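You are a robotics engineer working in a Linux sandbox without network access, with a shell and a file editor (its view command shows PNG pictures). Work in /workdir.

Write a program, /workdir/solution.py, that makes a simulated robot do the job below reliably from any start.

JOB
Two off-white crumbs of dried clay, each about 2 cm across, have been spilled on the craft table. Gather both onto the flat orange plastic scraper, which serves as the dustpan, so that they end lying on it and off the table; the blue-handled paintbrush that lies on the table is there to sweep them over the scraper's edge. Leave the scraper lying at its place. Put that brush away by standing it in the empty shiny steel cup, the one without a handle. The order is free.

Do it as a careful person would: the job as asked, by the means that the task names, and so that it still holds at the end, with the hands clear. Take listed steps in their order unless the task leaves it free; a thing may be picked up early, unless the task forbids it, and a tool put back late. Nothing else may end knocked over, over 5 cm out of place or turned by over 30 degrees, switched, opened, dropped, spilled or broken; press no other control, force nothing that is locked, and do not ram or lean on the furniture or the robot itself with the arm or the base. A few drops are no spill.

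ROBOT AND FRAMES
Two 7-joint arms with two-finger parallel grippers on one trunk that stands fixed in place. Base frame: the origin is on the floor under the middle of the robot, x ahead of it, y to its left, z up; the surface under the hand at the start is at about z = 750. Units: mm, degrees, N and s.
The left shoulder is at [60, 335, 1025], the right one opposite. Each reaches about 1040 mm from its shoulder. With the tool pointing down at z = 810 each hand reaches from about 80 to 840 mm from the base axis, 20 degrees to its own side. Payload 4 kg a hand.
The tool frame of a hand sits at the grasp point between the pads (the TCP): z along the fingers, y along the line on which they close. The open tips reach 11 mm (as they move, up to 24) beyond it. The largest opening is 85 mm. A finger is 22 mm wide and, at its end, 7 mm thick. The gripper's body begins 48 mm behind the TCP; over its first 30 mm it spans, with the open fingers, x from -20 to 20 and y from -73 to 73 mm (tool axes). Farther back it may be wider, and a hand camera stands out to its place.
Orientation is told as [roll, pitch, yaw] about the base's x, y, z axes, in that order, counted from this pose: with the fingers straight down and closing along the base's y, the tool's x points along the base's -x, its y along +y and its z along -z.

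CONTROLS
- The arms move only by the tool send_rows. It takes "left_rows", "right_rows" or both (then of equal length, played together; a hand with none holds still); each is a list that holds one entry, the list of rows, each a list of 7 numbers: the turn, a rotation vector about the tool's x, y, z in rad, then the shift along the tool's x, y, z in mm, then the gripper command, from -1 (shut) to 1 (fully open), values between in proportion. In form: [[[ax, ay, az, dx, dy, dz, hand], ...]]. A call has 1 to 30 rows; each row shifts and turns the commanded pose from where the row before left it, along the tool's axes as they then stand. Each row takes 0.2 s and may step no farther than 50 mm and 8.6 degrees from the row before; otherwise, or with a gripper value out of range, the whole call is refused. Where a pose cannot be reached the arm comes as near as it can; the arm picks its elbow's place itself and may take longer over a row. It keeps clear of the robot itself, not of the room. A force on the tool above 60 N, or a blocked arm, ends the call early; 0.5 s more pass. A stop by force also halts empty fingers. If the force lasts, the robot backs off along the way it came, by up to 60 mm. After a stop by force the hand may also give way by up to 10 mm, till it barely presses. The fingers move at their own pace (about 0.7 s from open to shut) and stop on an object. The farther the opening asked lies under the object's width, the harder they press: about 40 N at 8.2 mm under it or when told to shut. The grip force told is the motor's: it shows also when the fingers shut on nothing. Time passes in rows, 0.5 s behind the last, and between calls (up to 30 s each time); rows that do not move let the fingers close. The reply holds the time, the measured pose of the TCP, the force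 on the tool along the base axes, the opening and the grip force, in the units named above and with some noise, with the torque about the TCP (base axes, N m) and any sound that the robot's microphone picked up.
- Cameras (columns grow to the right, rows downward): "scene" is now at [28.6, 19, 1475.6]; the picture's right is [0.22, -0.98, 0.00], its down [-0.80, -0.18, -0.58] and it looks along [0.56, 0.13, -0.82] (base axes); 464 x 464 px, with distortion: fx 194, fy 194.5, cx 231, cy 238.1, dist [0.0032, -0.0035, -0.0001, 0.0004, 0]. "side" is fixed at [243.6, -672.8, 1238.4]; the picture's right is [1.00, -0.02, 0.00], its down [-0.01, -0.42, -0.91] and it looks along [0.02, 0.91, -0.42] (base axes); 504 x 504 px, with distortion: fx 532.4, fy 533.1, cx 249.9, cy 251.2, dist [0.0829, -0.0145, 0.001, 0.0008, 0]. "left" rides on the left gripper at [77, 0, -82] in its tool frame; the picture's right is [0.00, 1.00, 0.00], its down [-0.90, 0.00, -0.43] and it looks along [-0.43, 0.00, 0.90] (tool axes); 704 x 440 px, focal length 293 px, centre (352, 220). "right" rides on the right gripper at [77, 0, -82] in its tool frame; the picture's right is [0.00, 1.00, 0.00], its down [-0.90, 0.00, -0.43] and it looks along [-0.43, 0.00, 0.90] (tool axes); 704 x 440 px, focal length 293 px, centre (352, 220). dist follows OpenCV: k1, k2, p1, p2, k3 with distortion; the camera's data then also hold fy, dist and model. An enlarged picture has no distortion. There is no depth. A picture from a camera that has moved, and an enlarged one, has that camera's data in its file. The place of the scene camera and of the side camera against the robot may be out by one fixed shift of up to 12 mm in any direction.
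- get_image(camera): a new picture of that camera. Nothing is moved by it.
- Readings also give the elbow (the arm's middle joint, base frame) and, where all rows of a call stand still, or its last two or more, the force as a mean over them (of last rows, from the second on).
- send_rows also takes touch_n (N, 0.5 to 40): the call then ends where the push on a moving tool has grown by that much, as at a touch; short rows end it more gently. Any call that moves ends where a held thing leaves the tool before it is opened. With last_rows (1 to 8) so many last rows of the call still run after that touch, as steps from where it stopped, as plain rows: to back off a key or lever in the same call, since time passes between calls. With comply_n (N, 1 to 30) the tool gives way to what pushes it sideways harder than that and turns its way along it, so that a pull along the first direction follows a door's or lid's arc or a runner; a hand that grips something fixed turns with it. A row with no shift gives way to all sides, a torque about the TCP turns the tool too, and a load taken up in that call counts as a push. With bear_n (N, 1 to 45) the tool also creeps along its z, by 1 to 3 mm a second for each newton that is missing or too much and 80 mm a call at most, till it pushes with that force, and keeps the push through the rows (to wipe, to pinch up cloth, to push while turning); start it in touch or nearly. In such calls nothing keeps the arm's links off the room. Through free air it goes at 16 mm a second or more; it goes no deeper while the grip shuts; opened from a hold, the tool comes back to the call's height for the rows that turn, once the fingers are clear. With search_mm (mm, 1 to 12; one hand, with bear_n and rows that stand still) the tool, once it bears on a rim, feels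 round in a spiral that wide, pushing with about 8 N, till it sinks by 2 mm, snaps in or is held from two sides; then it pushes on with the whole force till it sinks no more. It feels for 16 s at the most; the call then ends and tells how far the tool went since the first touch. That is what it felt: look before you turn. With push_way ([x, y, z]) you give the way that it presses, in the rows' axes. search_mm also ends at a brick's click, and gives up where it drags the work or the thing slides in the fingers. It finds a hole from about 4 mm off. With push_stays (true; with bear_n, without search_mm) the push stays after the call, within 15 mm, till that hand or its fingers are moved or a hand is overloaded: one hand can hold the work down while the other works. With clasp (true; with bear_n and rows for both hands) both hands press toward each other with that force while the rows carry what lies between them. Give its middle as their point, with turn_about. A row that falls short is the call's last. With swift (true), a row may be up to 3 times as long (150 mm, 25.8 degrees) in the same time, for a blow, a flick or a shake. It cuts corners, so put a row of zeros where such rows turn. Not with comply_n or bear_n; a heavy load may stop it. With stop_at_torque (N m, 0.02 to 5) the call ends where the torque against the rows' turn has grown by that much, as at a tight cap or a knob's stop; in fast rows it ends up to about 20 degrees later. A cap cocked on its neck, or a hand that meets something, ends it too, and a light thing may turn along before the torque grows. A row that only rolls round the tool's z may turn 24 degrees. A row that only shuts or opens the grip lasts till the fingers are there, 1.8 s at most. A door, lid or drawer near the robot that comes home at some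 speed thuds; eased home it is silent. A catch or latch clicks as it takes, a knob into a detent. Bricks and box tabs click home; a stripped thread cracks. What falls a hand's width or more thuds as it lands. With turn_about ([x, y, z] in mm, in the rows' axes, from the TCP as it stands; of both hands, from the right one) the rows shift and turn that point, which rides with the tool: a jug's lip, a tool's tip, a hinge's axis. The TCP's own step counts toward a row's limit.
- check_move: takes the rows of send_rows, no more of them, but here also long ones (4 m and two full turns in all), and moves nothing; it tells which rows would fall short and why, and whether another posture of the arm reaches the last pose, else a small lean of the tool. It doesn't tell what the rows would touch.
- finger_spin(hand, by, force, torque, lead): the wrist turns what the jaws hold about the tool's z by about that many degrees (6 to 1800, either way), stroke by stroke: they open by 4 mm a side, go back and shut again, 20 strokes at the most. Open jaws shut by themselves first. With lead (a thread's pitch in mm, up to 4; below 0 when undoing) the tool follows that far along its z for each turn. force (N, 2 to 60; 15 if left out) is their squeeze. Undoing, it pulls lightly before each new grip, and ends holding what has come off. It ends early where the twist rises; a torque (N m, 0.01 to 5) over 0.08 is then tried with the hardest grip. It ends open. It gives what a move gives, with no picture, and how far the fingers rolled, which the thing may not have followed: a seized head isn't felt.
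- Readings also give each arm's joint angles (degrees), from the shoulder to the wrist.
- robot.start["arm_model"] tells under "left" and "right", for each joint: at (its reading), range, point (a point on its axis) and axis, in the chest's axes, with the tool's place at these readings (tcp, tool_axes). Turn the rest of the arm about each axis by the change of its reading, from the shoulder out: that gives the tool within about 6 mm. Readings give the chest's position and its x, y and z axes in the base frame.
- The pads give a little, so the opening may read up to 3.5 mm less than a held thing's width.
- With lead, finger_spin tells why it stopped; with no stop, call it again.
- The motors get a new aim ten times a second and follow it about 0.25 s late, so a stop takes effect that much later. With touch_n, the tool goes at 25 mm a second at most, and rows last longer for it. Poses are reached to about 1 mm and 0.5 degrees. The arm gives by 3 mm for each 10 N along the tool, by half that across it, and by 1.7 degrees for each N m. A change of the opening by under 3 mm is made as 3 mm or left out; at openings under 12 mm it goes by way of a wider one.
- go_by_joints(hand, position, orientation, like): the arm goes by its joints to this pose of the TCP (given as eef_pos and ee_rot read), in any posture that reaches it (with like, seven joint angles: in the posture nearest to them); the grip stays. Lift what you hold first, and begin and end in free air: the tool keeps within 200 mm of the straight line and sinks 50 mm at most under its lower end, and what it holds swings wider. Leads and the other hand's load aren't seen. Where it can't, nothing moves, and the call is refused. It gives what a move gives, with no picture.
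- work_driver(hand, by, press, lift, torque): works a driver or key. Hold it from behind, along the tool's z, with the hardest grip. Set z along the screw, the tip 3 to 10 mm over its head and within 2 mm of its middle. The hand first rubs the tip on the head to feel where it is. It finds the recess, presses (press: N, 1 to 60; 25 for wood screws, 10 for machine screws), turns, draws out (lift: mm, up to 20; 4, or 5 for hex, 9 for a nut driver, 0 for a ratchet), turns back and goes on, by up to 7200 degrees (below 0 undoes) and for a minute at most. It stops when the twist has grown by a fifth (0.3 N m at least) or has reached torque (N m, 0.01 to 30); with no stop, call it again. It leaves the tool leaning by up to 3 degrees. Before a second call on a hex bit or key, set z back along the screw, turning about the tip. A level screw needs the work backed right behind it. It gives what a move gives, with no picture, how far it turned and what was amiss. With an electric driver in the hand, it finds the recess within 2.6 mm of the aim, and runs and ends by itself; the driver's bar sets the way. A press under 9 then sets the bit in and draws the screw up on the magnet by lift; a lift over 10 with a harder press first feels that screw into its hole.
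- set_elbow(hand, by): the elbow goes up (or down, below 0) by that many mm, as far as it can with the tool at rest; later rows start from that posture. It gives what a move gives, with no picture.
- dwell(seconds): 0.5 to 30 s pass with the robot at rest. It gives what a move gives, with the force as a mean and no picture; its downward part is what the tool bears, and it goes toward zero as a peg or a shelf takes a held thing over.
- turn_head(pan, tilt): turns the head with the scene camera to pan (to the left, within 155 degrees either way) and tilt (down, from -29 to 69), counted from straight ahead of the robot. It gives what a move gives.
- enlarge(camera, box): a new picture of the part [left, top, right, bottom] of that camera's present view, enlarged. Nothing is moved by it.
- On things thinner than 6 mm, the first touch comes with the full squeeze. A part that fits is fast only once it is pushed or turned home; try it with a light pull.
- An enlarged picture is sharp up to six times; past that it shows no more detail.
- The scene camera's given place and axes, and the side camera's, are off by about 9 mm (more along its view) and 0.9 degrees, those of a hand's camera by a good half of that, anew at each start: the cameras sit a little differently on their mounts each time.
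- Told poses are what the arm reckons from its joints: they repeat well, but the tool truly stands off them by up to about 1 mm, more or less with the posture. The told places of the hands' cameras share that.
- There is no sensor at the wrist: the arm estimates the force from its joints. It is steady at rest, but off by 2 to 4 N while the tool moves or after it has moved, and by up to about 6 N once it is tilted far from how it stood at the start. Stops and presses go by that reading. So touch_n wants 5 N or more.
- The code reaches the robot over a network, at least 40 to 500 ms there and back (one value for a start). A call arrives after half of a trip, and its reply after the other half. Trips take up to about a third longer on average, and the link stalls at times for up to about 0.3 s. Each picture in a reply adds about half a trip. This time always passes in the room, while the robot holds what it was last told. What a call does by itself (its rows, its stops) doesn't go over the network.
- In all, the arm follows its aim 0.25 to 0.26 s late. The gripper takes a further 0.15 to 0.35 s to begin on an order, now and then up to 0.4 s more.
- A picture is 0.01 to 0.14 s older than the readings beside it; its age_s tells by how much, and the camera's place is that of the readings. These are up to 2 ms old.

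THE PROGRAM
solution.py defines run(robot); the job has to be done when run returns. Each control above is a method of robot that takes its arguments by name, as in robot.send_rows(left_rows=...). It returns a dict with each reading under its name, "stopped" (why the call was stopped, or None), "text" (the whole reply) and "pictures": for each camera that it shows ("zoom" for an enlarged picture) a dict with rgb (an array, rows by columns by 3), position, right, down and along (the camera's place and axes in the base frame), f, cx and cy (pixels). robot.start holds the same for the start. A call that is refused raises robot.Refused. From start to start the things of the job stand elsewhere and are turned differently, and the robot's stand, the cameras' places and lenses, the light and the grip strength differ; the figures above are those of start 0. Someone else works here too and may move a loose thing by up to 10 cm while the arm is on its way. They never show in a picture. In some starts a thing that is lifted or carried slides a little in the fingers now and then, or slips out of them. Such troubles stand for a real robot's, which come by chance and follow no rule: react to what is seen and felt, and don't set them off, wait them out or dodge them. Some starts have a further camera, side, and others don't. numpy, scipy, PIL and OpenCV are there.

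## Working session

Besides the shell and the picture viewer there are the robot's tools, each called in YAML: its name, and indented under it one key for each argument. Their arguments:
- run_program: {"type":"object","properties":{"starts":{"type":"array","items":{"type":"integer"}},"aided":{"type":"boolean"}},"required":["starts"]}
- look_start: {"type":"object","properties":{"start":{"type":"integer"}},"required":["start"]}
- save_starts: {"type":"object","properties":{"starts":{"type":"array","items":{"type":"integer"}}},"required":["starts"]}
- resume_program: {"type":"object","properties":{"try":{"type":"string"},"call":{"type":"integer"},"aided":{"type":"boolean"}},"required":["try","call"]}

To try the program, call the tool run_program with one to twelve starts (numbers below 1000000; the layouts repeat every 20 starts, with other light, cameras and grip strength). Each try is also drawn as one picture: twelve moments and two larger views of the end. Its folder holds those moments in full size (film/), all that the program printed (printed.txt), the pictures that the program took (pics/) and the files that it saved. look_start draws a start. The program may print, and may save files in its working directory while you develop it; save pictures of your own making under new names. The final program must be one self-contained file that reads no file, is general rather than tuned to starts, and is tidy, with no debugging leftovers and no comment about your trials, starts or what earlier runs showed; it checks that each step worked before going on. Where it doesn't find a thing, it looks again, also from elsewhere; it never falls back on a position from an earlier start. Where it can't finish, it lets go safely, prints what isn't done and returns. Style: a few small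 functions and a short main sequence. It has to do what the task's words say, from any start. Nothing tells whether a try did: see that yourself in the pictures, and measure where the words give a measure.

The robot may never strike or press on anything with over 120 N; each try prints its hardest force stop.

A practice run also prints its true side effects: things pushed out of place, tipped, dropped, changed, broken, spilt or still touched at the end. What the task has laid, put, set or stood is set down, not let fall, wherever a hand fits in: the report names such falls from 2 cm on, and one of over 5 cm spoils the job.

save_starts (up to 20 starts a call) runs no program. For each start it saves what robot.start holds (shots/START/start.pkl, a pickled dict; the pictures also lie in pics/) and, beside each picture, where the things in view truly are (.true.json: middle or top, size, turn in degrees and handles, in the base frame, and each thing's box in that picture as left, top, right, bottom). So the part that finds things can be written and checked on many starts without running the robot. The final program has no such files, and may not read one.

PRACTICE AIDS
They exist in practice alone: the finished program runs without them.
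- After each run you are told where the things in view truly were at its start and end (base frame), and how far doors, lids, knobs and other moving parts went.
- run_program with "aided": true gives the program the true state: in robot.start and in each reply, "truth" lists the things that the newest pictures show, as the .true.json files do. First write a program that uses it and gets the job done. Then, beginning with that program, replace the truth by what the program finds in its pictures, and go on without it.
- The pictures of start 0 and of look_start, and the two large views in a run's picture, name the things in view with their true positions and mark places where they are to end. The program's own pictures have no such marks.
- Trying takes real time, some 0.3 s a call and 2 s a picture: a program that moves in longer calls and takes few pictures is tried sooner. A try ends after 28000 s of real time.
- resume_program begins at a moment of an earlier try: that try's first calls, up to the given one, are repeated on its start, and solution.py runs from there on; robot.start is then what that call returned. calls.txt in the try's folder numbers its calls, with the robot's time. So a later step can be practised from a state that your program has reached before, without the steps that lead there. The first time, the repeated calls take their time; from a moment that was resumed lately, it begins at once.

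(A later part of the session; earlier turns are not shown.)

```bash
cd /workdir && cat dev/c_plan.py
```

```text
# ---------------------------------------------------------------- planning

SLOPE = 7.0         # of the brush while it sweeps
CONTACT = 21.0      # how far behind its tip the brush meets a crumb
TIP_CONTACT = 9.0   # the same where there is no room for that
SWEEP_HEIGHT = 7.5  # of the brush's axis there
TOUCH = 12.0        # from the brush's axis to the middle of a crumb that it pushes
LEAD = 8.0          # how far behind a crumb the brush is lowered
HOVER = 26.0        # how far it is raised between strokes
STROKE = 125.0      # the longest stroke
AT_EDGE = -9.5      # depth of a crumb that lies against the scraper's edge
# From there the brush rises as it goes on, which rolls the crumb over the edge: (way, height).
RAMP_START, RAMP_END = (4.0, -1.0), (28.0, 1.0)
LANDING = 17.0      # depth at which it comes to rest
NECK = 41.0         # depth at which the first crumb is out of the second one's way
PIN_DEPTH = 83.0    # where the other hand presses on the scraper
SAFE_MARGIN = 4.5   # a crumb's middle lies at least so far inside the scraper's outline
LEAN = 20.0         # of the brush in the cup
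FAN = np.arange(-90.0, 91, 30)  # the ways in which a hand may lean, about a wanted one
SWAP_COST = 500.0   # of passing the brush to the other hand, in mm of sweeping
ROOMY, TIGHT = 320.0, 800.0     # costs up to which a sweep over the edge is easy, and still possible

# A hold is the side to which the brush points, the hand's roll about it, and the place of contact.
Stroke = namedtuple("Stroke", "arm crumb goal hold")
Entry = namedtuple("Entry", "cost stroke pinner position axes")
Slide = namedtuple("Slide", "cost arm position axes shift")


class Grip:
    """How the brush lies between the fingers: how far its tip stands out, and at what angle."""

    def __init__(self, reach, angle):
        axes = attitude(0.0, angle)
        self.reach, self.angle = reach, angle
        self.pinch = fingertip(axes) + (BRUSH_RADIUS - 1) * axes[2]
        points = self.point(np.array([3.0, 11, 20, 30, 42, 85, 102, 120, 137, 154, 171]))
        self.balls = np.vstack([HAND_BALLS, np.insert(points, 3, BRUSH_RADIUS, axis=1)])

    def point(self, back):
        """Points on the brush's axis, so far behind its tip (tool axes)."""
        return self.pinch + np.multiply.outer(self.reach - back, way(self.angle)[[0, 2, 1]])

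    def pose(self, points, back, heading, slope=0.0, roll=0.0):
        """The tool pose that brings a point of the brush to points, its tip sloping down that way."""
        level = attitude(heading, self.angle - slope)
        axes = turn(level @ (self.point(0) - self.point(1)), roll) @ level
        return points - (axes @ self.point(back)[..., None])[..., 0], axes

    def lying(self, tips, heading):
        """The tool pose for a brush that lies on the table."""
        return self.pose(at_height(tips, TABLE + BRUSH_RADIUS), 0.0, heading)


GRIP = Grip(63.0, 0.0)


def hovering(position, axes):
    """A tool position drawn back along the fingers, from which the brush hides no crumb beside it."""
    return position - HOVER * axes[..., 2]


def squeeze(clearance, wanted=8.0):
    """The cost of passing so close to something; endless where it would be touched."""
    return np.where(clearance < 0, np.inf, 3 * np.maximum(wanted - clearance, 0) ** 2)


def hold_cost(hold):
    return 2.0 * np.abs(hold[1]) + 25.0 * (CONTACT - hold[2])


def lag(hold):
    """How far the brush gives way backward in a rolled hand as a crumb tips up under it."""
    return 15.0 * np.tan(np.radians(np.abs(hold[1])))


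def crumb_post(crumb):
    return *crumb[:2], CRUMB_RADIUS, CRUMB_TOP - 3


def post_gap(post, starts, ends, radii):
    """The least gap between an upright post and balls on level ways."""
    x, y, radius, top = post
    beside = off_line(np.array([x, y, 0.0]), starts, ends) - radius
    return (np.maximum(beside, starts[..., 2] - top) - radii).min(axis=-1)


class Scene:
    """What is known of the table and of the things on it."""

    def __init__(self, table, cup, scraper, brush, crumbs):
        self.table, self.cup, self.scraper, self.brush, self.crumbs = table, cup, scraper, brush, crumbs

    def margins(self):
        return scraper_margin(self.scraper, np.array(self.crumbs))

    def is_aboard(self, crumb):
        return scraper_margin(self.scraper, crumb) > 0.5 and self.scraper.local(crumb)[0] > 3

    def loose_crumbs(self):
        return [crumb for crumb in self.crumbs if not self.is_aboard(crumb)]

    def move_scraper(self, pose):
        """Takes note that the scraper lies elsewhere now, with what is on it."""
        self.crumbs = [pose.at(*self.scraper.local(crumb)) if self.is_aboard(crumb) else crumb
                       for crumb in self.crumbs]
        self.scraper = pose

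    def open_table(self, view, points):
        """Whether points lie on the clear part of the table, and in sight."""
        return ((points[..., 0] > self.table.front + 2) & (self.table.room(points) > 6)
                & (np.abs(points[..., 1]) < 465) & ~behind_cup(view, self.cup, points))

    def clearance(self, starts, ends, radii, crumbs):
        """The least gap between balls on level ways and all that stands on the table."""
        posts = [(*self.cup[:2], CUP_RADIUS + 3, CUP_TOP + 3), *ROBOT_POSTS, *map(crumb_post, crumbs)]
        room = np.min([self.table.room(p) for p in (starts, (starts + ends) / 2, ends)], axis=0)
        gaps = (np.maximum(room, starts[..., 2] - CLUTTER_TOP) - radii).min(axis=-1)
        return np.min([gaps, *(post_gap(post, starts, ends, radii) for post in posts)], axis=0)

    def move_cost(self, arm, first, last, axes, balls, crumbs):
        """The cost of a level move of the tool, by its reach and by what it comes near."""
        starts, ends = placed(first, axes, balls), placed(last, axes, balls)
        strain = np.maximum(arm.strain(first, axes), arm.strain(last, axes))
        return strain + squeeze(self.clearance(starts, ends, balls[:, 3], crumbs))

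    def stroke_poses(self, starts, goals, hold):
        """First and last position, and the axes, of the tool as it pushes crumbs to goals."""
        (side, roll, contact), heading = hold, bearing(goals - starts)
        first, last = starts - (TOUCH + LEAD) * way(heading), goals - TOUCH * way(heading)
        enters = (self.scraper.local(starts)[0] < 3) & (scraper_margin(self.scraper, goals) > 0)
        height = TABLE + SWEEP_HEIGHT + 1.5 * (self.passes_scraper(starts, goals, hold) & ~enters)
        position, axes = GRIP.pose(at_height(first, height), contact, heading + 90 * side, SLOPE, roll)
        return position, position + at_height(last - first, 0.0), axes

    def passes_scraper(self, starts, goals, hold):
        """Whether the brush's head goes over the scraper in a stroke."""
        heading = bearing(goals - starts)
        line = np.linspace(starts - (TOUCH + LEAD) * way(heading), goals - TOUCH * way(heading), 6)
        tips = line + np.asarray(hold[2])[..., None] * way(heading + 90 * hold[0])
        return scraper_margin(self.scraper, np.concatenate([line, tips])).max(axis=0) > -7

    def stroke_cost(self, arm, starts, goals, hold, other):
        """The other crumb must not be touched; the brush may at worst sweep it along the table."""
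        first, last, axes = self.stroke_poses(starts, goals, hold)
        lowered, ended = placed(first, axes, GRIP.balls), placed(last, axes, GRIP.balls)
        crumb = [at_height(p, TABLE + 7)[:, None] for p in (starts + 0.3 * (goals - starts), goals)]
        landing, passing = (squeeze(post_gap(crumb_post(other), lowered, ends, GRIP.balls[:, 3]) + 1, 6.0)
                            for ends in (lowered, ended))
        return (self.move_cost(arm, first, last, axes, GRIP.balls, []) + hold_cost(hold)
                + self.move_cost(arm, hovering(first, axes), hovering(last, axes), axes, HAND_BALLS, []) / 4
                + squeeze(post_gap(crumb_post(other), lowered[:, :3], ended[:, :3], HAND_BALLS[:3, 3]), 0.0)
                + squeeze(self.clearance(*crumb, CRUMB_RADIUS - 5, [other]), 11.0)
                + landing + np.minimum(passing, np.inf if self.is_aboard(other) else 900)
                + 20 * self.passes_scraper(starts, goals, hold))

    def best_strokes(self, arm, starts, goals, other):
        """For each push the cost of the best way to hold the brush, and that hold."""
        holds = np.column_stack(combinations([1, -1], [0.0, 30.0, -30.0], [CONTACT, TIP_CONTACT]))
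        costs = np.full((len(holds), len(starts)), np.inf)
        for index in np.argsort(hold_cost(holds.T), kind="stable"):
            open_ = costs.min(axis=0) > hold_cost(holds[index]) + 1
            if open_.any():
                costs[index, open_] = self.stroke_cost(arm, starts[open_], goals[open_], holds[index], other)
        return costs.min(axis=0), holds[costs.argmin(axis=0)]

    def drag_cost(self, starts, goals):
        """The cost of a crumb's way past the scraper and along the table's front edge."""
        points = starts + np.linspace(0, 1, 9)[1:, None, None] * (goals - starts)
        cost = 0.0
        for room, wanted in ((lambda p: -scraper_margin(self.scraper, p), 16.0),
                             (lambda p: p[..., 0] - self.table.front, 19.0)):
            needed = np.minimum(room(starts) + 0.25 * gap(points, starts), np.clip(room(goals), 15, wanted))
            cost = cost + squeeze((room(points) - needed).min(axis=0) + 1, 10.0) / 3
        return cost

    def entry_goals(self, starts):
        """Where strokes over the edge aim from these places, and how far that is off the middle."""
        depth, side = self.scraper.local(starts)
        miss = np.maximum(np.abs(side) - 0.15 * (LANDING - depth), 0)
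        goals = self.scraper.at(LANDING + 0 * depth, miss * np.sign(side))
        return goals, np.where((depth > -55) & (depth < 13), miss, np.inf)

    def pin_spot(self):
        return self.scraper.at(PIN_DEPTH, 0, 2)

    def finger_poses(self, arm, spot, leanings, shift=0.0):
        """Costs, positions and axes for shut fingers on a spot, with the hand leaning one of these ways."""
        yaws, leans, toward = combinations(np.arange(0.0, 360, 30), [12.0, 25.0, 38.0], leanings)
        axes = turn(way(toward + 90), leans) @ attitude(yaws)
        positions = spot - np.einsum("nij,nj->ni", axes, fingertip(axes))
        costs = np.maximum(self.move_cost(arm, positions, positions, axes, HAND_BALLS, self.crumbs),
                           self.move_cost(arm, positions, positions + shift, axes, HAND_BALLS, self.loose_crumbs()))
        costs += leans + arm.strain(at_height(positions, TABLE + 150), axes)
        return [values[np.isfinite(costs)] for values in (costs, positions, axes)]

    def plan_slide(self, arms, holder, spot, leanings, shift):
        """The best way, if any, to put shut fingers on a spot and draw them along."""
        slides = [Slide(cost + SWAP_COST * (arm is holder), arm, position, axes, shift) for arm in arms
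                  for cost, position, axes in zip(*self.finger_poses(arm, spot, leanings, shift))]
        return min(slides, key=lambda slide: slide.cost, default=None)

    def can_shift(self, points, radii, shift, crumbs):
        """Whether a flat thing, given as balls, can be slid so far over the table."""
        before, during = (self.clearance(points, ends, radii, crumbs) for ends in (points, points + shift))
        return (during > min(before - 1, 0)
                and (points + shift)[:, 0].min() > min(self.table.front + 20, points[:, 0].min()) - 1)

    def plan_shift(self, arms, holder, shift):
        """The slide, if there is one, that shifts the scraper so far with what lies on it."""
        loose = self.loose_crumbs() + ([] if holder else list(self.brush.at(np.linspace(0, BRUSH_LENGTH, 10))))
        depths, sides = np.array([(6.0, 12), (6, -12), (25, 0), (45, 0), (65, 0), (88, 0)]).T
        if not self.can_shift(self.scraper.at(depths, sides), 12.0, shift, loose):
            return None
        return self.plan_slide(arms, holder, self.pin_spot(), np.arange(0.0, 360, 30), shift)

    def plan_entry(self, arm, pinner, other, crumb=None):
        """The best way over the edge for a crumb where it lies, or else from the best place."""
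        sides, rolls, contacts, depths = combinations([1, -1], [0.0, 18.0, 35.0], [CONTACT], [-22.0, -15.0])
        holds = sides, -sides * rolls, contacts     # rolled backward, the brush gives way and does not jam
        starts = self.scraper.at(depths) if crumb is None else crumb + 0 * way(depths)
        goals, misses = self.entry_goals(starts)
        costs = self.stroke_cost(arm, starts, goals, holds, other) + 8 * (22 + depths) + 55 * (rolls == 0)
        costs[misses > 2] = np.inf
        first, last, axes = self.stroke_poses(starts, goals, holds)
        last += lag(holds)[:, None] * way(self.scraper.heading)
        pin_costs, pins, pin_axes = self.finger_poses(pinner, self.pin_spot(), self.scraper.heading + FAN)
        approach = [pins, pins + 60 * UP, *np.linspace(pins + 120 * UP, pinner.rest, 6)[:3]]
        pinning, *coming = (pinner.body(place, pin_axes, HAND_BALLS) for place in approach)
        best = Entry(np.inf, Stroke(arm, self.scraper.at(-22), None, None), None, None, None)
        for i in np.argsort(costs):
            if not costs[i] < best.cost or not len(pins):
                break
            places = last[i], hovering(last[i], axes[i]), hovering(first[i], axes[i])
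            done, lifted, waiting = (arm.body(place, axes[i], GRIP.balls) for place in places)
            gaps = [apart(pinning, done), apart(pinning, lifted), *(apart(c, waiting) for c in coming)]
            totals = costs[i] + pin_costs + squeeze(np.min(gaps, axis=0) - 6, 30.0) / 10
            j = totals.argmin()
            if totals[j] < best.cost:
                stroke = Stroke(arm, starts[i], goals[i], np.array(holds)[:, i])
                best = Entry(totals[j], stroke, pinner, pins[j], pin_axes[j])
        return best

    def is_free(self, places):
        """Whether a crumb could be left at these places."""
        return ((self.table.room(places) > 18) & (scraper_margin(self.scraper, places) < -18)
                & (places[:, 0] > self.table.front + 18))

    def waypoints(self, crumb):
        """Free places round a crumb, and between it and the scraper's edge."""
        grid = plane(np.arange(self.table.front + 24, 700, 36.0), np.arange(-468.0, 469, 36.0), TABLE)
        grid, edge = grid.reshape(-1, 3), self.scraper.point
        beside = self.scraper.at(*combinations([-26.0, -44.0], [-48.0, 48.0]))
        grid = np.vstack([beside, grid[gap(grid, crumb) + gap(grid, edge) < gap(crumb, edge) + 190],
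                          at_height(crumb, TABLE) + 30 * way(np.arange(0.0, 360, 20))])
        return grid[self.is_free(grid) & (gap(grid, crumb) > 18)]

    def plan_way(self, holder, crumb, entries, other):
        """The first stroke of the cheapest way, if any, to where one of the two arms' entries starts."""
        nodes = np.vstack([at_height(crumb, TABLE), *[e.stroke.crumb for e in entries], self.waypoints(crumb)])
        arms, count, lengths = [e.stroke.arm for e in entries], len(nodes), gap(nodes[:, None], nodes)
        tails, heads = np.nonzero((lengths < STROKE) & (lengths > 3) & (np.arange(count) > 0))
        base = 50 + lengths[tails, heads] + self.drag_cost(nodes[tails], nodes[heads])
        tails, heads, base = (values[np.isfinite(base)] for values in (tails, heads, base))
        strokes = [self.best_strokes(arm, nodes[tails], nodes[heads], other) for arm in arms]
        graph = SWAP_COST * np.roll(np.eye(2 * count), count, axis=0)
        for layer, (costs, _) in enumerate(strokes):
            graph[layer * count + tails, layer * count + heads] = np.nan_to_num(base + costs, posinf=0)
        sources = [layer * count for layer, arm in enumerate(arms) if holder in (arm, None)]
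        distances, before, _ = dijkstra(graph, indices=sources, return_predecessors=True, min_only=True)
        ends = [1, count + 2]
        totals = distances[ends] + [entry.cost for entry in entries]
        if not np.isfinite(totals.min()):
            return None
        node = ends[totals.argmin()]
        while before[node] % count:
            node = before[node]
        layer, head = divmod(node, count)
        index = np.flatnonzero((tails == 0) & (heads == head))[0]
        return Stroke(arms[layer], crumb, nodes[head], strokes[layer][1][index])

    def lies_well(self, crumb, other):
        """Whether a crumb is safely on the scraper, and far enough in if the other has yet to follow."""
        depth, margin = self.scraper.local(crumb)[0], scraper_margin(self.scraper, crumb)
        return margin > SAFE_MARGIN if self.is_aboard(other) else margin > SAFE_MARGIN - 1 and depth > NECK - 6

    def single_stroke(self, arms, holder, crumb, other, goals, base):
        """The best stroke, if there is one, to any of some goals that have costs of their own."""
        options = []
        for arm in arms:
            costs, holds = self.best_strokes(arm, np.broadcast_to(crumb, goals.shape), goals, other)
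            costs += base + SWAP_COST * (holder not in (arm, None))
            i = costs.argmin()
            options.append((costs[i], Stroke(arm, crumb, goals[i], holds[i])))
        cost, stroke = min(options, key=lambda option: option[0])
        return stroke if np.isfinite(cost) else None

    def plan_nudge(self, arms, holder, crumb, other):
        """A short stroke that takes a crumb on the scraper toward where it lies well."""
        depths, sides = combinations(np.arange(9.0, 62, 2), [-8.0, -4.0, 0.0, 4.0, 8.0])
        goals = self.scraper.at(depths, sides)
        passed = crumb + np.linspace(0.3, 1, 5)[:, None, None] * (goals - crumb)
        if self.is_aboard(other):
            base = 2 * gap(crumb, goals)
        else:
            base = 4 * np.abs(depths - NECK) + 150 * (depths < NECK)
        if scraper_margin(self.scraper, crumb) > SAFE_MARGIN:
            base[depths < self.scraper.local(crumb)[0] + 6] = np.inf
        base += 3 * squeeze(scraper_margin(self.scraper, goals) - 6.5, 4.0)
        base += squeeze(scraper_margin(self.scraper, passed).min(axis=0) + 3, 11.0)
        base[gap(crumb, goals) < 3] = np.inf
        return self.single_stroke(arms, holder, crumb, other, goals, base)

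    def plan_sweep(self, arms, holder, crumb, other, dearest=ROOMY):
        """The next stroke or entry for a crumb, unless its entry would cost more than dearest."""
        if self.is_aboard(crumb):
            return self.plan_nudge(arms, holder, crumb, other)
        pairs = sorted((arms, arms[::-1]), key=lambda pair: pair[0] is not holder)
        entries = [self.plan_entry(*pair, other) for pair in pairs]
        least = min(entry.cost for entry in entries)
        if least > dearest:
            return None
        for pair in pairs:
            entry = self.plan_entry(*pair, other, crumb)
            if entry.cost < least + SWAP_COST / 2:
                return entry
        return self.plan_way(holder, crumb, entries, other)

    def plan_parting(self, arms, holder, crumb, other):
        """A stroke that takes a crumb away from the other one and from the scraper, if it crowds them."""
        def room(places):
            return np.minimum(gap(places, other), -scraper_margin(self.scraper, places))

        lengths, headings = combinations([30.0, 50.0, 75.0], np.arange(0.0, 360, 15))
        goals = at_height(crumb, TABLE) + lengths[:, None] * way(headings)
        base = lengths + self.drag_cost(crumb, goals) + squeeze(room(goals) - room(crumb) - 12, 25.0)
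        base[~self.is_free(goals) | (room(crumb) > 45)] = np.inf
        return self.single_stroke(arms, holder, crumb, other, goals, base)

    def plan_room(self, arms, holder, crumb, other, dearest=ROOMY):
        """The shortest slide of the scraper after which a crumb can be swept with some room to spare."""
        turns = sorted(np.arange(-150.0, 181, 30), key=abs)
        for length, turned in zip(*combinations([40.0, 70.0, 110.0, 150.0], turns)):
            shift = length * way(self.scraper.heading + turned)
            after = Scene(self.table, self.cup, self.scraper, self.brush, [crumb, other])
            after.move_scraper(self.scraper.shifted(shift))
            slide = self.plan_shift(arms, holder, shift)
            if slide and after.plan_sweep(arms, holder, *after.crumbs, 0.7 * dearest):
                return slide
        return None

    def plan_tight(self, *case):
        """A sweep with little room to spare, unless a slide of the scraper makes more."""
        action = self.plan_sweep(*case, TIGHT)
        return action and (self.plan_room(*case) or action)

    def plan(self, arms, holder):
        """The next stroke, entry or slide; None once both crumbs lie well on the scraper."""
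        near, far = sorted(self.crumbs, key=lambda crumb: gap(crumb, self.scraper.at(-22)))
        both = (near, far), (far, near)
        loose = [pair for pair in both if not self.is_aboard(pair[0])]
        astray = [pair for pair in both if self.is_aboard(pair[0]) and not self.lies_well(*pair)]
        if not loose and not astray:
            return None
        for planner, pairs in ((self.plan_parting, astray and loose), (self.plan_sweep, astray),
                               (self.plan_room, astray), (self.plan_sweep, loose), (self.plan_tight, loose),
                               (self.plan_parting, loose), (self.plan_room, loose),
                               (partial(self.plan_room, dearest=TIGHT), loose)):
            for crumb, other in pairs:
                action = planner(arms, holder, crumb, other)
                if action:
                    return action
        raise Trouble("there is no clear way from a crumb to its place on the scraper")

    def pick_cost(self, arm, grip, tips, headings):
        """The cost of taking up, or laying down, a brush whose tip lies there."""
        position, axes = grip.lying(tips, headings)
        return (self.move_cost(arm, position, position, axes, HAND_BALLS + (0, 0, 0, 3), self.crumbs)
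                + arm.strain(at_height(position, TABLE + 150), axes)
                + 500 * (scraper_margin(self.scraper, position) > -20))

    def plan_pick(self, arm):
        """Which hand takes the brush, if any can, and how: best that one, in the working grip."""
        tip, heading = self.brush.at(BRUSH_LENGTH), self.brush.heading
        if self.pick_cost(arm, GRIP, tip, heading) < 400:
            return arm, GRIP
        options = [(hand, Grip(reach, angle)) for hand in (arm, arm.partner)
                   for reach in (63.0, 87.0, 115.0, 140.0) for angle in (0.0, 20.0, -20.0)]
        costs = [self.pick_cost(hand, grip, tip, heading) + abs(grip.reach - 87) + 3 * abs(grip.angle)
                 for hand, grip in options]
        return options[int(np.argmin(costs))] if np.isfinite(min(costs)) else None

    def plan_freeing(self, arms):
        """A push from the side that takes the brush out to where a hand fits round it."""
        points, middle = self.brush.at(np.linspace(0, BRUSH_LENGTH, 10)), self.brush.at(0.55 * BRUSH_LENGTH)
        for length, side in zip(*combinations([25.0, 50.0, 80.0], [90.0, -90.0])):
            heading = self.brush.heading + side
            shift = length * way(heading)
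            after = Scene(self.table, self.cup, self.scraper, self.brush.shifted(shift), self.crumbs)
            if (self.can_shift(points, BRUSH_RADIUS, shift, self.crumbs) and after.plan_pick(arms[0])
                    and scraper_margin(self.scraper, points + shift).max() < -8):
                slide = self.plan_slide(arms, None, middle - 22 * way(heading), heading + FAN, shift + 18 * way(heading))
                if slide:
                    return slide
        raise Trouble("no hand can take the brush where it lies")

    def plan_rest(self, giver, grip, taker):
        """A clear place where one hand can lay the brush down and one can take it up anew."""
        xs, ys, headings = combinations(np.arange(self.table.front + 50, 650, 30.0),
                                        np.arange(-330.0, 331, 30.0), np.arange(0.0, 360, 30))
        middles = np.column_stack([xs, ys, np.full(len(xs), TABLE + BRUSH_RADIUS)])
        line = middles[:, None] + np.linspace(-0.5, 0.5, 12)[:, None] * BRUSH_LENGTH * way(headings)[:, None]
        room = np.min([self.clearance(line, line, BRUSH_RADIUS, self.crumbs),
                       -scraper_margin(self.scraper, line).max(axis=1),
                       line[..., 0].min(axis=1) - self.table.front - 15], axis=0)
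        costs = (squeeze(room - 18, 40.0) / 10 + gap(middles, giver.position)
                 + 0.5 * np.abs(wrap(headings - bearing(giver.axes[:, 0])))
                 + self.pick_cost(giver, grip, line[:, -1], headings)
                 + 3 * self.pick_cost(taker, GRIP, line[:, -1], headings))
        best = costs.argmin()
        if not np.isfinite(costs[best]):
            raise Trouble("there is no clear place to lay the brush down")
        return Pose(line[best, 0], headings[best])

    def plan_stand(self, arm):
        """The cost and the tool pose of standing the brush in the cup, leaning on its rim."""
        headings = np.arange(0.0, 360, 15)
        feet = at_height(self.cup, TABLE + 4) + 2.0 * way(headings)
        positions, axes = GRIP.pose(feet, BRUSH_LENGTH, headings, LEAN - 90)
        drawn = positions - 50 * axes[..., 2]
        costs = (self.move_cost(arm, positions, at_height(drawn, positions[:, 2]), axes, HAND_BALLS[1:], [])
                 + arm.strain(drawn + 110 * UP, axes) + arm.strain(positions + 110 * UP, axes)
                 + 2 * np.abs(arm.twist(positions, axes)))
        for tilt in range(15, 75, 10):
            costs += squeeze(arm.bend(positions + 110 * UP, attitude(headings, tilt)) - 12, 20.0) / 3
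        best = costs.argmin()
        return costs[best], positions[best], axes[best]


def read_scene(views, table, brush_lies):
    """The scene that a set of views from above shows."""
    cups = pooled([cup for view in views for cup in see_cups(view)], 14)
    scrapers = [found for view in views for found in see_scrapers(view) if found[0] > 0.72]
    brushes = [found for view in views for found in see_brushes(view)]
    if not cups or cups[0][0] < 0.7 or not scrapers or (brush_lies and not brushes):
        raise Trouble("the cup, the scraper or the brush is not to be seen")
    cup, scraper, brush = cups[0][1], strongest(scrapers), strongest(brushes)
    scene = Scene(table or Table(views, cup, brush, scraper), cup, scraper, brush, [])
    crumbs = pooled([(strength - 0.68, point) for view in views for strength, point
                     in see_crumbs(view, lambda grid: scene.open_table(view, grid), 0.74)], 10)
    if len(crumbs) < 2:
        raise Trouble("a crumb is not to be seen")
    scene.crumbs = [point for _, point in crumbs[:2]]
    return scene
```

```bash
cd /workdir && sed -n 1,330p dev/d_steps.py
```

```text
# ---------------------------------------------------------------- moving

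def steps(start, end):
    return np.linspace(start, end, 1 + int(np.ceil(np.linalg.norm(end - start) / 44)))


class Arm:
    """One arm: keeps its commanded pose and turns paths of poses into rows."""

    def __init__(self, robot, name):
        self.robot, self.name = robot, name
        self.side = 1 if name == "left" else -1
        self.shoulder = np.array([60.0, 335.0 * self.side, 1025.0])
        self.rest = self.aloft(340.0, 640.0)
        self.reply = robot.start
        self.position, self.axes = self.measured()
        self.command = 1.0
        self.partner = self.mount = None
        self.out_of_reach = []

    def aloft(self, x, outward):
        """A place high over the table, on this arm's side."""
        return np.array([x, outward * self.side, TABLE + 275])

    def reading(self, key):
        return np.array(self.reply[f"{self.name}_{key}"], float)

    def measured(self):
        rotation = Rotation.from_euler("xyz", self.reading("ee_rot"), degrees=True)
        return self.reading("eef_pos"), rotation.as_matrix() @ TOOL_DOWN

    def links(self, position, axes):
        """The upper arm and the forearm as vectors, for a tool pose reached with the elbow up."""
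        wrist = position - WRIST_BACK * axes[..., 2] - self.shoulder
        span = np.linalg.norm(wrist, axis=-1, keepdims=True)
        along = (UPPER_ARM ** 2 - FOREARM ** 2 + span ** 2) / (2 * span)
        upward = UP - wrist * wrist[..., 2:] / span ** 2
        upward *= np.sqrt(np.maximum(UPPER_ARM ** 2 - along ** 2, 0) / upward[..., 2:])
        upper = wrist * along / span + upward
        return upper, wrist - upper

    def body(self, position, axes, balls):
        """Balls that cover the hand and the arm."""
        upper, fore = (link[..., None, :] for link in self.links(position, axes))
        parts = np.arange(0, 1, 0.25)[:, None]
        links = self.shoulder + np.concatenate([parts * upper, upper + parts * fore], axis=-2)
        centres = np.concatenate([placed(position, axes, balls), links], axis=-2)
        return np.insert(centres, 3, np.append(balls[:, 3], [ARM_RADIUS] * 8), axis=-1)

    def twist(self, position, axes):
        """How far the camera's side is turned from the way that the forearm points."""
        return bearing(np.einsum("...i,...ij->...j", self.links(position, axes)[1], axes))

    def bend(self, position, axes):
        return angle_between(self.links(position, axes)[1], axes[..., 2])

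    def strain(self, position, axes):
        """The cost of a pose near the end of the arm's reach or of its wrist's range."""
        span, bend = np.linalg.norm(sum(self.links(position, axes)), axis=-1), self.bend(position, axes)
        slack = np.min([LONGEST_SPAN - span, span - SHORTEST_SPAN, 3 * (113 - bend), 3 * (bend - 8),
                        2 * (168 - np.abs(self.twist(position, axes)))], axis=0)
        failures = sum((gap(position, failed) < 35) & ((axes * failed_axes).sum(axis=(-1, -2)) > 2.9)
                       for failed, failed_axes in self.out_of_reach)
        return squeeze(np.where(failures > 1, -1.0, slack), 40.0) / 25

    def give_up(self, position, axes):
        self.out_of_reach.append((position, axes))
        raise OutOfReach(f"the {self.name} arm cannot get to a pose")

    def swing_to(self, position, axes):
        """Goes to a pose in free air by the joints, into the posture with the elbow up."""
        upper, fore = self.links(position, axes)
        heading = bearing(upper + fore)
        like = [-self.side * heading, 90 - angle_between(upper, way(heading)), 0, angle_between(upper, fore),
                0, angle_between(fore, axes[:, 2]), -self.side * self.twist(position, axes)]
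        orientation = Rotation.from_matrix(axes @ TOOL_DOWN).as_euler("xyz", degrees=True)
        self.reply = self.robot.go_by_joints(hand=self.name, position=position.tolist(),
                                             orientation=orientation.tolist(), like=[float(v) for v in like])
        self.position, self.axes = self.measured()

    def within_reach(self, position, axes):
        """The position, shifted toward the shoulder or away from it as far as the arm's span asks."""
        wrist = position - WRIST_BACK * axes[:, 2] - self.shoulder
        level = np.hypot(*wrist[:2])
        limits = np.sqrt(np.maximum(np.array([SHORTEST_SPAN, LONGEST_SPAN]) ** 2 - wrist[2] ** 2, 0))
        return position + (np.clip(level, *limits) - level) * way(bearing(wrist))

    def route(self, goal, axes, height):
        """Poses up to a height, across and down to a goal; the hand turns away from its wrist's stop."""
        start, end = (at_height(p, max(p[2], height)) for p in (self.position, goal))
        joint = -self.side * self.reading("joint angles")[6]
        wanted = self.twist(end, axes) - joint - wrap(self.twist(self.position, self.axes) - joint)
        swing = wanted + wrap(bearing(axes[:, 0]) - bearing(self.axes[:, 0]) - wanted)
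        tilt = Rotation.from_matrix(self.axes.T @ turn(UP, -swing) @ axes).as_rotvec()
        degrees = abs(swing) + np.degrees(np.linalg.norm(tilt))
        parts = np.linspace(0, 1, 2 + int(max(np.linalg.norm(end - start) / 44, degrees / 8)))
        tilts = Rotation.from_rotvec(np.outer(parts, tilt)).as_matrix()
        path = [(point, self.axes) for point in steps(self.position, start)[:-1]]
        path += zip(np.linspace(start, end, len(parts)), turn(UP, parts * swing) @ self.axes @ tilts)
        path += [(point, axes) for point in steps(end, goal)[1:]]
        return [path[0], *((self.within_reach(*pose), pose[1]) for pose in path[1:-1]), (goal, axes)]

    def tilting(self, position, heading, tilts):
        """Poses at about one place, with the hand tilted by these angles."""
        return [(self.within_reach(position, axes), axes) for axes in attitude(heading, np.array(tilts))]

    def rows(self, path, step, degrees=8.2):
        rows, position, axes = [], self.position, self.axes
        for goal, goal_axes in path:
            spin = Rotation.from_matrix(axes.T @ goal_axes).as_rotvec()
            count = int(np.ceil(max(np.linalg.norm(goal - position) / step,
                                    np.degrees(np.linalg.norm(spin)) / degrees, 1e-3)))
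            for _ in range(count):
                shift = axes.T @ (goal - position) / count
                rows.append([float(v) for v in (*spin / count, *shift, self.command)])
                axes = axes @ Rotation.from_rotvec(spin / count).as_matrix()
            position = goal
        return rows

    def send(self, rows, **options):
        self.reply = self.robot.send_rows(**{f"{self.name}_rows": [rows]}, **options)
        return self.reply["stopped"]

    def can_follow(self, path):
        stride = 1 + len(path) // 20
        rows = self.rows(path[:-1:stride] + path[-1:], 1000.0, 90.0)
        return "fall short" not in self.robot.check_move(**{f"{self.name}_rows": [rows]})["text"]

    def attempt(self, path, step=45.0, **options):
        """Runs along a path of poses; tells why it was stopped, if it was."""
        rows, stopped = self.rows(path, step), None
        while rows and not stopped:
            stopped, rows = self.send(rows[:30], **options), rows[30:]
        goal, goal_axes = path[-1]
        position, axes = self.measured()
        miss = Rotation.from_matrix(axes.T @ goal_axes)
        if stopped or np.linalg.norm(goal - position) > 5 or miss.magnitude() > 0.05:
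            self.position, self.axes = position, axes
            return stopped or "it fell short"
        self.position = 0.7 * goal + 0.3 * position
        self.axes = axes @ Rotation.from_rotvec(0.7 * miss.as_rotvec()).as_matrix()
        return None

    def follow(self, path, step=45.0):
        stopped = self.attempt(path, step)
        if stopped:
            raise Trouble(f"the {self.name} arm was stopped: {stopped}")

    def touch_down(self, position, axes):
        """Lowers the hand to a pose at which it should meet a surface; tells how high it met one."""
        self.follow([(position + 7 * UP, axes)], 12.0)
        self.attempt([(position - 4 * UP, axes)], 1.2, touch_n=6)
        return self.measured()[0][2] - position[2]

    def press_down(self, force, shift=0.0):
        """Presses on what the fingertips touch and draws it along; the push stays until the hand moves."""
        rows = [[0.0] * 6 + [self.command]] * 4 + self.rows([(self.position + shift, self.axes)], 6.0)
        self.send(rows[:30], bear_n=force, push_stays=True, push_way=[float(v) for v in -self.axes[2]])

    def lift(self, height, step=15.0):
        self.position, self.axes = self.measured()
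        self.attempt([(self.position + height * UP, self.axes)], step)

    def jaws(self, width):
        self.command = float(np.clip(width / 42.5 - 1, -1, 1))
        self.send([[0.0] * 6 + [self.command]])

    def picture(self):
        self.reply = {**self.reply, **self.robot.get_image(camera=self.name)}
        return self.reply["pictures"][self.name]

    def look(self):
        return View(self.picture(), self.mount)


# ---------------------------------------------------------------- the job

class Job:
    """The robot at its work, with what it knows of the scene and of the brush in its hand."""

    def __init__(self, robot):
        self.robot = robot
        self.arms = left, right = Arm(robot, "left"), Arm(robot, "right")
        left.partner, right.partner = right, left
        self.scene = None
        self.holder = self.grip = None
        self.marks = None   # of the brush, while it sits well in the working grip
        self.drift = np.zeros(3)    # how far the robot itself has shifted the scraper
        self.touched = None         # where the scraper lay when a hand last came down on it
        self.balks = 0      # how often in a row a stroke was planned anew after a look
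        self.outlooks = cycle([(395.0, 0.0), (455.0, -50.0), (345.0, 70.0)])

    def balls(self, arm):
        return self.grip.balls if arm is self.holder else HAND_BALLS

    def is_clear(self, arm, path):
        """Whether a path keeps clear of the things on the table and of the other arm."""
        balls, other = self.balls(arm), arm.partner
        positions, axes = map(np.array, zip(*path))
        points = placed(positions, axes, balls)
        gaps = [apart(arm.body(positions, axes, balls), other.body(other.position, other.axes, self.balls(other))),
                (points[..., 2] - balls[:, 3]).min(axis=1) - TABLE - 12]
        if self.scene:
            gaps.append(self.scene.clearance(points, np.vstack([points[1:], points[-1:]]), balls[:, 3],
                                             self.scene.crumbs))
        return all(along.min() > min(along[0], 0) - 3 for along in gaps)

    def travel(self, arm, position, axes):
        """Takes a hand to a pose: straight there if that is near and clear, else from above."""
        for height in (0.0, 155.0, 215.0, 290.0)[int(gap(position, arm.position) > 170):]:
            path = arm.route(position, axes, TABLE + height)
            if self.is_clear(arm, path) and arm.can_follow(path):
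                return arm.follow(path[1:])
        arm.give_up(position, axes)

    def bring(self, arm, position, axes):
        self.park(arm.partner)
        self.travel(arm, position, axes)

    def soar(self, arm, position, axes):
        """Takes a hand to a place high over the table."""
        if np.linalg.norm(arm.position - position) < 20:
            return
        if arm.position[2] < TABLE + 200:
            arm.lift(TABLE + 210 - arm.position[2], 40.0)
        try:
            arm.swing_to(position, axes)
        except self.robot.Refused:
            self.travel(arm, position, axes)

    def park(self, arm):
        """Takes a hand out of the way; one that has the brush stays over the table."""
        self.soar(arm, arm.aloft(440.0, 380.0) if arm is self.holder else arm.rest, attitude(20.0 * arm.side))

    # ------------------------------------------------------------ looking

    def overview(self, x, spread):
        """Pictures of the table from above, three with each hand."""
        views, axes = [], attitude(0.0, 25.0)
        for arm in sorted(self.arms, key=lambda arm: arm.position[1] * arm.side):
            self.soar(arm.partner, arm.partner.aloft(x, 400 + spread), axes)
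            pictures = []
            for outward in (80, 240, 400):
                self.soar(arm, arm.aloft(x, outward + spread), axes)
                pictures.append(arm.picture())
            if arm.mount is None:
                arm.mount = camera_mount(pictures, *arm.measured())
            views += [View(picture, arm.mount) for picture in pictures]
        return views

    def survey(self):
        """Finds all the things afresh, looking again from other places while one is missing."""
        for x, spread in islice(self.outlooks, 3):
            try:
                views = self.overview(x, spread)
                self.scene = read_scene(views, self.scene and self.scene.table, self.holder is None)
                break
            except Trouble as trouble:
                missing = trouble
        else:
            raise missing
        beside = np.flatnonzero(self.scene.margins() > -15)
        if len(beside):
            self.look_for(beside)
        return True

    def look_down(self, point, height):
        """A view from above in which a point stands beside the fingers, with the hand that has it easier."""
        headings, sides, extra = combinations(np.arange(0.0, 360, 30), [45.0, -45.0], [0.0, 50.0])
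        axes = attitude(headings, 15.0)
        positions = (at_height(point, TABLE + height + extra)
                     - 50 * way(headings) + sides[:, None] * way(headings + 90))
        costs = np.array([self.scene.move_cost(arm, positions, positions, axes, self.balls(arm), [])
                          + np.abs(wrap(headings - bearing(arm.axes[:, 0])))
                          + 0.5 * np.linalg.norm(positions - arm.position, axis=1) for arm in self.arms])
        costs += 4 * extra + 3 * np.maximum(self.scene.table.front + 100 - positions[:, 0], 0)
        hand, best = np.unravel_index(costs.argmin(), costs.shape)
        self.bring(self.arms[hand], positions[best], axes[best])
        return self.arms[hand].look()

    def notice_scraper(self, view):
        shown, scraper = fit_scraper(view, self.scene.scraper)
        if shown > 0.55:
            self.scene.move_scraper(scraper)
        return shown > 0.55

    def notice_crumb(self, view, index, reach, least):
        known, other = self.scene.crumbs[index], self.scene.crumbs[1 - index]
        found = see_crumbs(view, lambda grid: (gap(grid, known) < reach) & (gap(grid, other) > 9)
                           & self.scene.open_table(view, grid), least)
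        fits = [(strength - min(gap(point, known) / 100, 0.2), point) for strength, point in found
                if gap(point, other) > 13]
        shown = any(fit > least for fit, _ in fits)
        if shown:
            point = strongest(fits)
            self.scene.crumbs[index] = view.point(view.pixel(point), point[2] + 2 * self.scene.is_aboard(point))
        return shown

    def notice(self, view, wanted):
        """Brings crumbs and scraper up to date with a close view; tells whether it shows the wanted ones."""
        shown = self.scene.margins()[wanted].max() < -55 or self.notice_scraper(view)
        for index in {0, 1} - set(wanted):
            if gap(*self.scene.crumbs) < 75:
                self.notice_crumb(view, index, 12, 0.74)
        return all([self.notice_crumb(view, index, 60, 0.56) for index in wanted]) and shown

    def look_for(self, wanted):
        """Looks from above for the wanted crumbs, and for the scraper if they lie by it."""
        middle = np.mean([self.scene.crumbs[index] for index in wanted], axis=0)
        if not self.notice(self.look_down(middle, 110.0), wanted):
            raise Trouble("a crumb or the scraper is not where it was")

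    def find_scraper(self):
        if not self.notice_scraper(self.look_down(self.scene.scraper.at(40), 130.0)):
            raise Trouble("the scraper is not where it should be")

    def find_cup(self):
        """Looks at the cup from close above."""
        seen = see_cups(self.look_down(self.scene.cup, 190.0))
        cups = [cup for strength, cup in seen if strength > 0.15 and gap(cup, self.scene.cup) < 12]
        if not cups:
            raise Trouble("the cup is not where it was")
        self.scene.cup = cups[0]

    def mind_cup(self, *places):
        """Looks at the cup before working beside it."""
        if gap(np.array(places), self.scene.cup).min() < 185:
            self.find_cup()
```

```bash
cd /workdir && sed -n 331,660p dev/d_steps.py
```

```text
    # ------------------------------------------------------------ the brush

    def still_seated(self, view, slack=1.0):
        """Whether the brush still sits between the fingers as it was taken."""
        if self.holder.reading("width") < 4:
            raise Trouble("the brush is no longer in the hand")
        marks = brush_marks(view, *self.holder.measured())
        if self.marks is not None and (np.abs(marks - self.marks) / slack > (4, 9)).any():
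            self.marks = None
        return self.marks is not None

    def find_brush(self, arm, grip):
        """Hovers over the lying brush until it is seen right under the hand; gives the pose to take it."""
        for height in (110.0, 55.0, 55.0, 55.0):
            brush = self.scene.brush
            position, axes = grip.lying(brush.at(BRUSH_LENGTH), brush.heading)
            if not np.isfinite(self.scene.pick_cost(arm, grip, brush.at(BRUSH_LENGTH), brush.heading)):
                raise OutOfReach("the hand cannot take the brush where it lies now")
            self.bring(arm, position + height * UP, axes)
            found = strongest(see_brushes(arm.look()))
            if found is None:
                raise Trouble("the brush is not where it was")
            self.scene.brush = found
            if height < 100 and gap(found.point, brush.point) < 8 and abs(wrap(found.heading - brush.heading)) < 5:
                return grip.lying(found.at(BRUSH_LENGTH), found.heading)
        raise Trouble("the brush does not lie still")

    def pick_up(self, arm, grip):
        self.mind_cup(self.scene.brush.at(BRUSH_LENGTH - grip.reach))
        arm.jaws(85)
        position, axes = self.find_brush(arm, grip)
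        arm.jaws(26)
        if arm.touch_down(position - UP, axes) > 3.5:
            raise Trouble("a finger came down on something beside the brush")
        arm.follow([(at_height(position, arm.position[2] + 0.7), axes)])
        arm.jaws(0)
        if not 4 < arm.reading("width") < 13:
            arm.jaws(26)
            raise Trouble("the fingers missed the brush")
        self.holder, self.grip, self.marks = arm, grip, None
        arm.follow([(arm.position + HOVER * UP, axes)], 12.0)
        marks = brush_marks(arm.look(), *arm.measured())
        if grip is GRIP and (np.abs(marks - (BRISTLE_LENGTH, BRUSH_LENGTH)) < (7, 16)).all():
            self.marks = marks

    def lay_down(self, taker):
        """Lays the brush on a clear place from which the taker can have it."""
        arm = self.holder
        rest = self.scene.plan_rest(arm, self.grip, taker)
        position, axes = self.grip.lying(rest.at(BRUSH_LENGTH), rest.heading)
        self.mind_cup(position)
        self.bring(arm, position + 50 * UP, axes)
        arm.touch_down(position - UP, axes)
        arm.follow([(arm.position + UP, axes)])
        arm.jaws(26)
        self.holder, self.scene.brush = None, rest
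        arm.follow([(arm.position + 40 * UP, axes)], 15.0)

    def put_fingers_down(self, slide):
        self.mind_cup(slide.position, slide.position + slide.shift)
        slide.arm.jaws(0)
        self.bring(slide.arm, slide.position + 25 * UP, slide.axes)
        if abs(slide.arm.touch_down(slide.position, slide.axes)) > 4:
            raise Trouble("the fingers did not come down where they should")

    def free_brush(self, slide):
        """Pushes the brush out from beside something that leaves no room for a hand."""
        arm = slide.arm
        self.put_fingers_down(slide)
        arm.follow([(arm.position + 2 * UP + shift, slide.axes) for shift in (0.0, slide.shift)], 4.0)
        arm.lift(60)
        self.scene.brush = strongest(see_brushes(self.look_down(self.scene.brush.at(90) + slide.shift, 170.0)))
        if self.scene.brush is None:
            raise Trouble("the brush is not where it was pushed")

    def has_brush(self, arm):
        """Whether that hand holds the brush well; if not, takes a step toward that."""
        if arm is self.holder and self.marks is not None:
            return True
        if self.holder:
            self.lay_down(arm)
        pick = self.scene.plan_pick(arm)
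        if pick:
            self.pick_up(*pick)
        else:
            self.free_brush(self.scene.plan_freeing(self.arms))
        return False

    # ------------------------------------------------------------ sweeping

    def line_up(self, stroke, *places):
        """Hovers behind the crumb and looks; gives the crumb's index if the stroke still fits."""
        scene, arm = self.scene, stroke.arm
        scraper, loose = scene.scraper, len(scene.loose_crumbs())
        index = int(np.argmin(gap(np.array(scene.crumbs), stroke.crumb)))
        first, last, axes = scene.stroke_poses(*stroke[1:])
        self.mind_cup(first, last, *places)
        self.bring(arm, hovering(first, axes), axes)
        view = arm.look()
        seated = self.still_seated(view)
        if not self.notice(view, [index]):
            self.look_for([index])
            self.bring(arm, hovering(first, axes), axes)
        moved = max(gap(scene.crumbs[index], stroke.crumb), gap(scene.scraper.point, scraper.point))
        fits = seated and moved + 5 * (len(scene.loose_crumbs()) > loose) < 5 + 3 * self.balks
        self.balks = 0 if fits else self.balks + 1
        return index if fits else None

    def push(self, arm, points, axes, rest):
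        """Lowers the brush to the first point, sweeps through the others and lifts it off to rest."""
        back = points[-1] + 5 * way(bearing(points[0] - points[-1]))
        down, along, away = ([(point, axes) for point in part] for part in (
            [hovering(points[0], axes), points[0]], points[1:], [back, hovering(back, axes), hovering(rest, axes)]))
        if not arm.can_follow(down + along + away):
            arm.give_up(points[0], axes)
        arm.follow(down, 12.0)
        arm.follow(along, 12.5)
        arm.follow(away, 15.0)

    def look_after(self, arm, index, goal):
        self.scene.crumbs[index] = goal
        view = arm.look()
        self.still_seated(view)
        if not self.notice(view, [index]):
            self.look_for([index])

    def sweep(self, stroke):
        """Pushes a crumb along the table, or along the scraper."""
        scene = self.scene
        by_scraper = scene.scraper.local(stroke.goal)
        index = self.line_up(stroke)
        if index is not None:
            goal = scene.scraper.at(*by_scraper)
            first, last, axes = scene.stroke_poses(scene.crumbs[index], goal, stroke.hold)
            self.push(stroke.arm, [first, last], axes, last + 10 * way(bearing(first - last)))
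            self.look_after(stroke.arm, index, goal)

    def pin(self, entry, by_scraper, index):
        """Presses the free hand on the scraper's handle, unless something has moved meanwhile."""
        scene, pinner = self.scene, entry.pinner
        pinner.jaws(0)
        self.travel(pinner, entry.position + 25 * UP, entry.axes)
        view = entry.stroke.arm.look()
        self.notice_crumb(view, index, 8, 0.6)
        self.notice_scraper(view)
        position = at_height(scene.scraper.at(*by_scraper), entry.position[2])
        if scene.entry_goals(scene.crumbs[index])[1] > 5 or gap(position, entry.position) > 8:
            return False
        if abs(pinner.touch_down(position, entry.axes)) > 4:
            raise Trouble("the finger did not come down on the scraper")
        pinner.press_down(18)
        self.touched = scene.scraper
        return True

    def roll_over_edge(self, stroke, crumb):
        """Sweeps a crumb up to the scraper's edge and rolls it over; gives the place where it should land."""
        depth, side = self.scene.scraper.local(crumb)
        depth = min(depth, 0.0)     # one that stands up on the edge looks farther in than it is
        start = self.scene.scraper.at(depth, side)
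        goal, _ = self.scene.entry_goals(start)
        first, last, axes = self.scene.stroke_poses(start, goal, stroke.hold)
        forward = way(bearing(last - first))
        at_edge = first + forward * (LEAD + AT_EDGE - depth)
        low, high = (at_edge + on * forward + up * UP for on, up in (RAMP_START, RAMP_END))
        points = [at_height(first, low[2]), low, high + lag(stroke.hold) * forward]
        self.push(stroke.arm, points, axes, first)
        return goal

    def sweep_over_edge(self, entry):
        """Pins the scraper with the free hand while the brush takes a crumb over its edge."""
        arm, by_scraper = entry.stroke.arm, self.scene.scraper.local(entry.position)
        index = self.line_up(entry.stroke, entry.position)
        if index is None:
            return
        waiting, goal = (arm.position, arm.axes), self.scene.crumbs[index]
        try:
            if self.pin(entry, by_scraper, index):
                goal = self.roll_over_edge(entry.stroke, self.scene.crumbs[index])
        finally:
            if np.linalg.norm(arm.position - waiting[0]) > 12:
                arm.attempt([(at_height(arm.position, waiting[0][2]), waiting[1]), waiting], 15.0)
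            entry.pinner.lift(25)
            self.park(entry.pinner)
        self.look_after(arm, index, goal)

    def crumbs_are_aboard(self):
        """Looks at the scraper from above; tells whether both crumbs lie well on it."""
        self.look_for([0, 1])
        return self.scene.margins().min() > SAFE_MARGIN - 1

    def shift_scraper(self, slide):
        """Draws the scraper along under a fingertip."""
        if slide.arm is self.holder:
            return self.lay_down(slide.arm)
        self.find_scraper()
        self.put_fingers_down(slide)
        self.touched = self.scene.scraper
        slide.arm.press_down(6, slide.shift)
        slide.arm.lift(40)
        self.scene.move_scraper(self.scene.scraper.shifted(slide.shift))
        self.find_scraper()

    def note_drift(self):
        if self.touched:
            self.drift += self.scene.scraper.at(48) - self.touched.at(48)
        self.touched = None

    def return_scraper(self):
        """Whether the scraper lies at its place; if not, takes a step toward that."""
        self.note_drift()
        if np.linalg.norm(self.drift) < 14:
            return True
        slide = self.scene.plan_shift(self.arms, self.holder, -self.drift)
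        if slide is None:
            raise Trouble("the scraper cannot be slid back to its place")
        self.shift_scraper(slide)
        return False

    def gather(self):
        """Does the next thing toward having both crumbs on the scraper; tells whether that is done."""
        self.note_drift()
        action = self.scene.plan(self.arms, self.holder)
        if action is None:
            return self.return_scraper() and self.crumbs_are_aboard()
        if isinstance(action, Slide):
            self.shift_scraper(action)
        elif isinstance(action, Entry):
            if self.has_brush(action.stroke.arm):
                self.sweep_over_edge(action)
        elif self.has_brush(action.arm):
            self.sweep(action)
        return False

    # ------------------------------------------------------------ putting away

    def stand_brush(self, arm):
        """Stands the brush in the cup on its handle's end and lets go; tells whether it got so far."""
        cost, position, axes = self.scene.plan_stand(arm)
        if not np.isfinite(cost):
            raise Trouble("no hand can get at the cup")
        heading, tilts = bearing(axes[:, 2]), np.linspace(15, 90 - LEAN, 8)
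        above, drawn = position + 112 * UP - 12 * way(heading), position - 50 * axes[:, 2]
        raising = arm.tilting(above, heading, tilts)
        down = [(at_height(above, position[2] + 45), axes), (position + 12 * UP, axes)]
        self.bring(arm, *raising[0])
        if not arm.can_follow(raising + down + [(position, axes), (drawn, axes), (drawn + 130 * UP, axes)]):
            arm.give_up(position, axes)
        try:
            arm.follow(raising)
            if not self.still_seated(arm.look(), 1.8):
                return False
            arm.follow(down, 12.0)
            arm.attempt([(position, axes)], 2.0, touch_n=8)
            if arm.position[2] > position[2] + 8:
                raise Trouble("the brush did not go down to the cup's floor")
            arm.jaws(40)
            self.holder = None
            arm.follow([(drawn, axes)], 10.0)
            return True
        finally:
            arm.attempt([(at_height(arm.position, position[2] + 130), arm.axes)], 25.0)
            arm.attempt(arm.tilting(arm.position, heading, tilts[::-1]))

    def put_away(self):
        """Does the next thing toward having the brush in the cup; tells whether it stands there."""
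        arm = min(self.arms, key=lambda arm: self.scene.plan_stand(arm)[0] + 300 * (arm is not self.holder))
        if not self.has_brush(arm):
            return False
        self.find_cup()
        if not self.stand_brush(arm):
            return False
        if not brush_in_cup(self.look_down(self.scene.cup, 270.0), self.scene.cup):
            raise Trouble("the brush does not stand in the cup")
        return True

    def clear_hands(self):
        """Lays the brush down if a hand still has it, and takes both hands away."""
        if self.holder:
            self.lay_down(self.holder)
        self.park_both()
        return True

    # ------------------------------------------------------------ troubles

    def park_both(self):
        for arm in sorted(self.arms, key=lambda arm: -arm.position[1] * arm.side):
            self.park(arm)

    def lift_hands(self):
        """Lifts the hands clear, and finds out whether one still has the brush."""
        for arm in self.arms:
            if arm.position[2] < TABLE + 250:
                arm.lift(min(130.0, TABLE + 270 - arm.position[2]))
        if self.holder and self.holder.reading("width") < 4:
            self.holder = None

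    def carry_out(self, step, most, name):
        """Repeats a step until it tells that it is done, and starts afresh after a trouble."""
        remedy, troubles = None, []
        for _ in range(most):
            try:
                if remedy:
                    remedy()
                remedy = None
                if step():
                    return True
            except (Trouble, self.robot.Refused) as trouble:
                self.lift_hands()
                if isinstance(trouble, OutOfReach) and not remedy:
                    remedy = self.park_both
                else:
                    remedy = self.survey
                    troubles.append(trouble)
            if len(troubles) > 7:
                break
        print(f"Not done: {name}. {'The last trouble: %s.' % troubles[-1] if troubles else ''}")
        return False


def run(robot):
    job = Job(robot)
    if job.carry_out(job.survey, 3, "any part of the job"):
        if not job.carry_out(job.gather, 80, "gathering the crumbs onto the scraper"):
            job.carry_out(job.return_scraper, 5, "leaving the scraper at its place")
        job.carry_out(job.put_away, 15, "standing the brush in the cup")
    job.carry_out(job.clear_hands, 5, "taking the hands away")
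```

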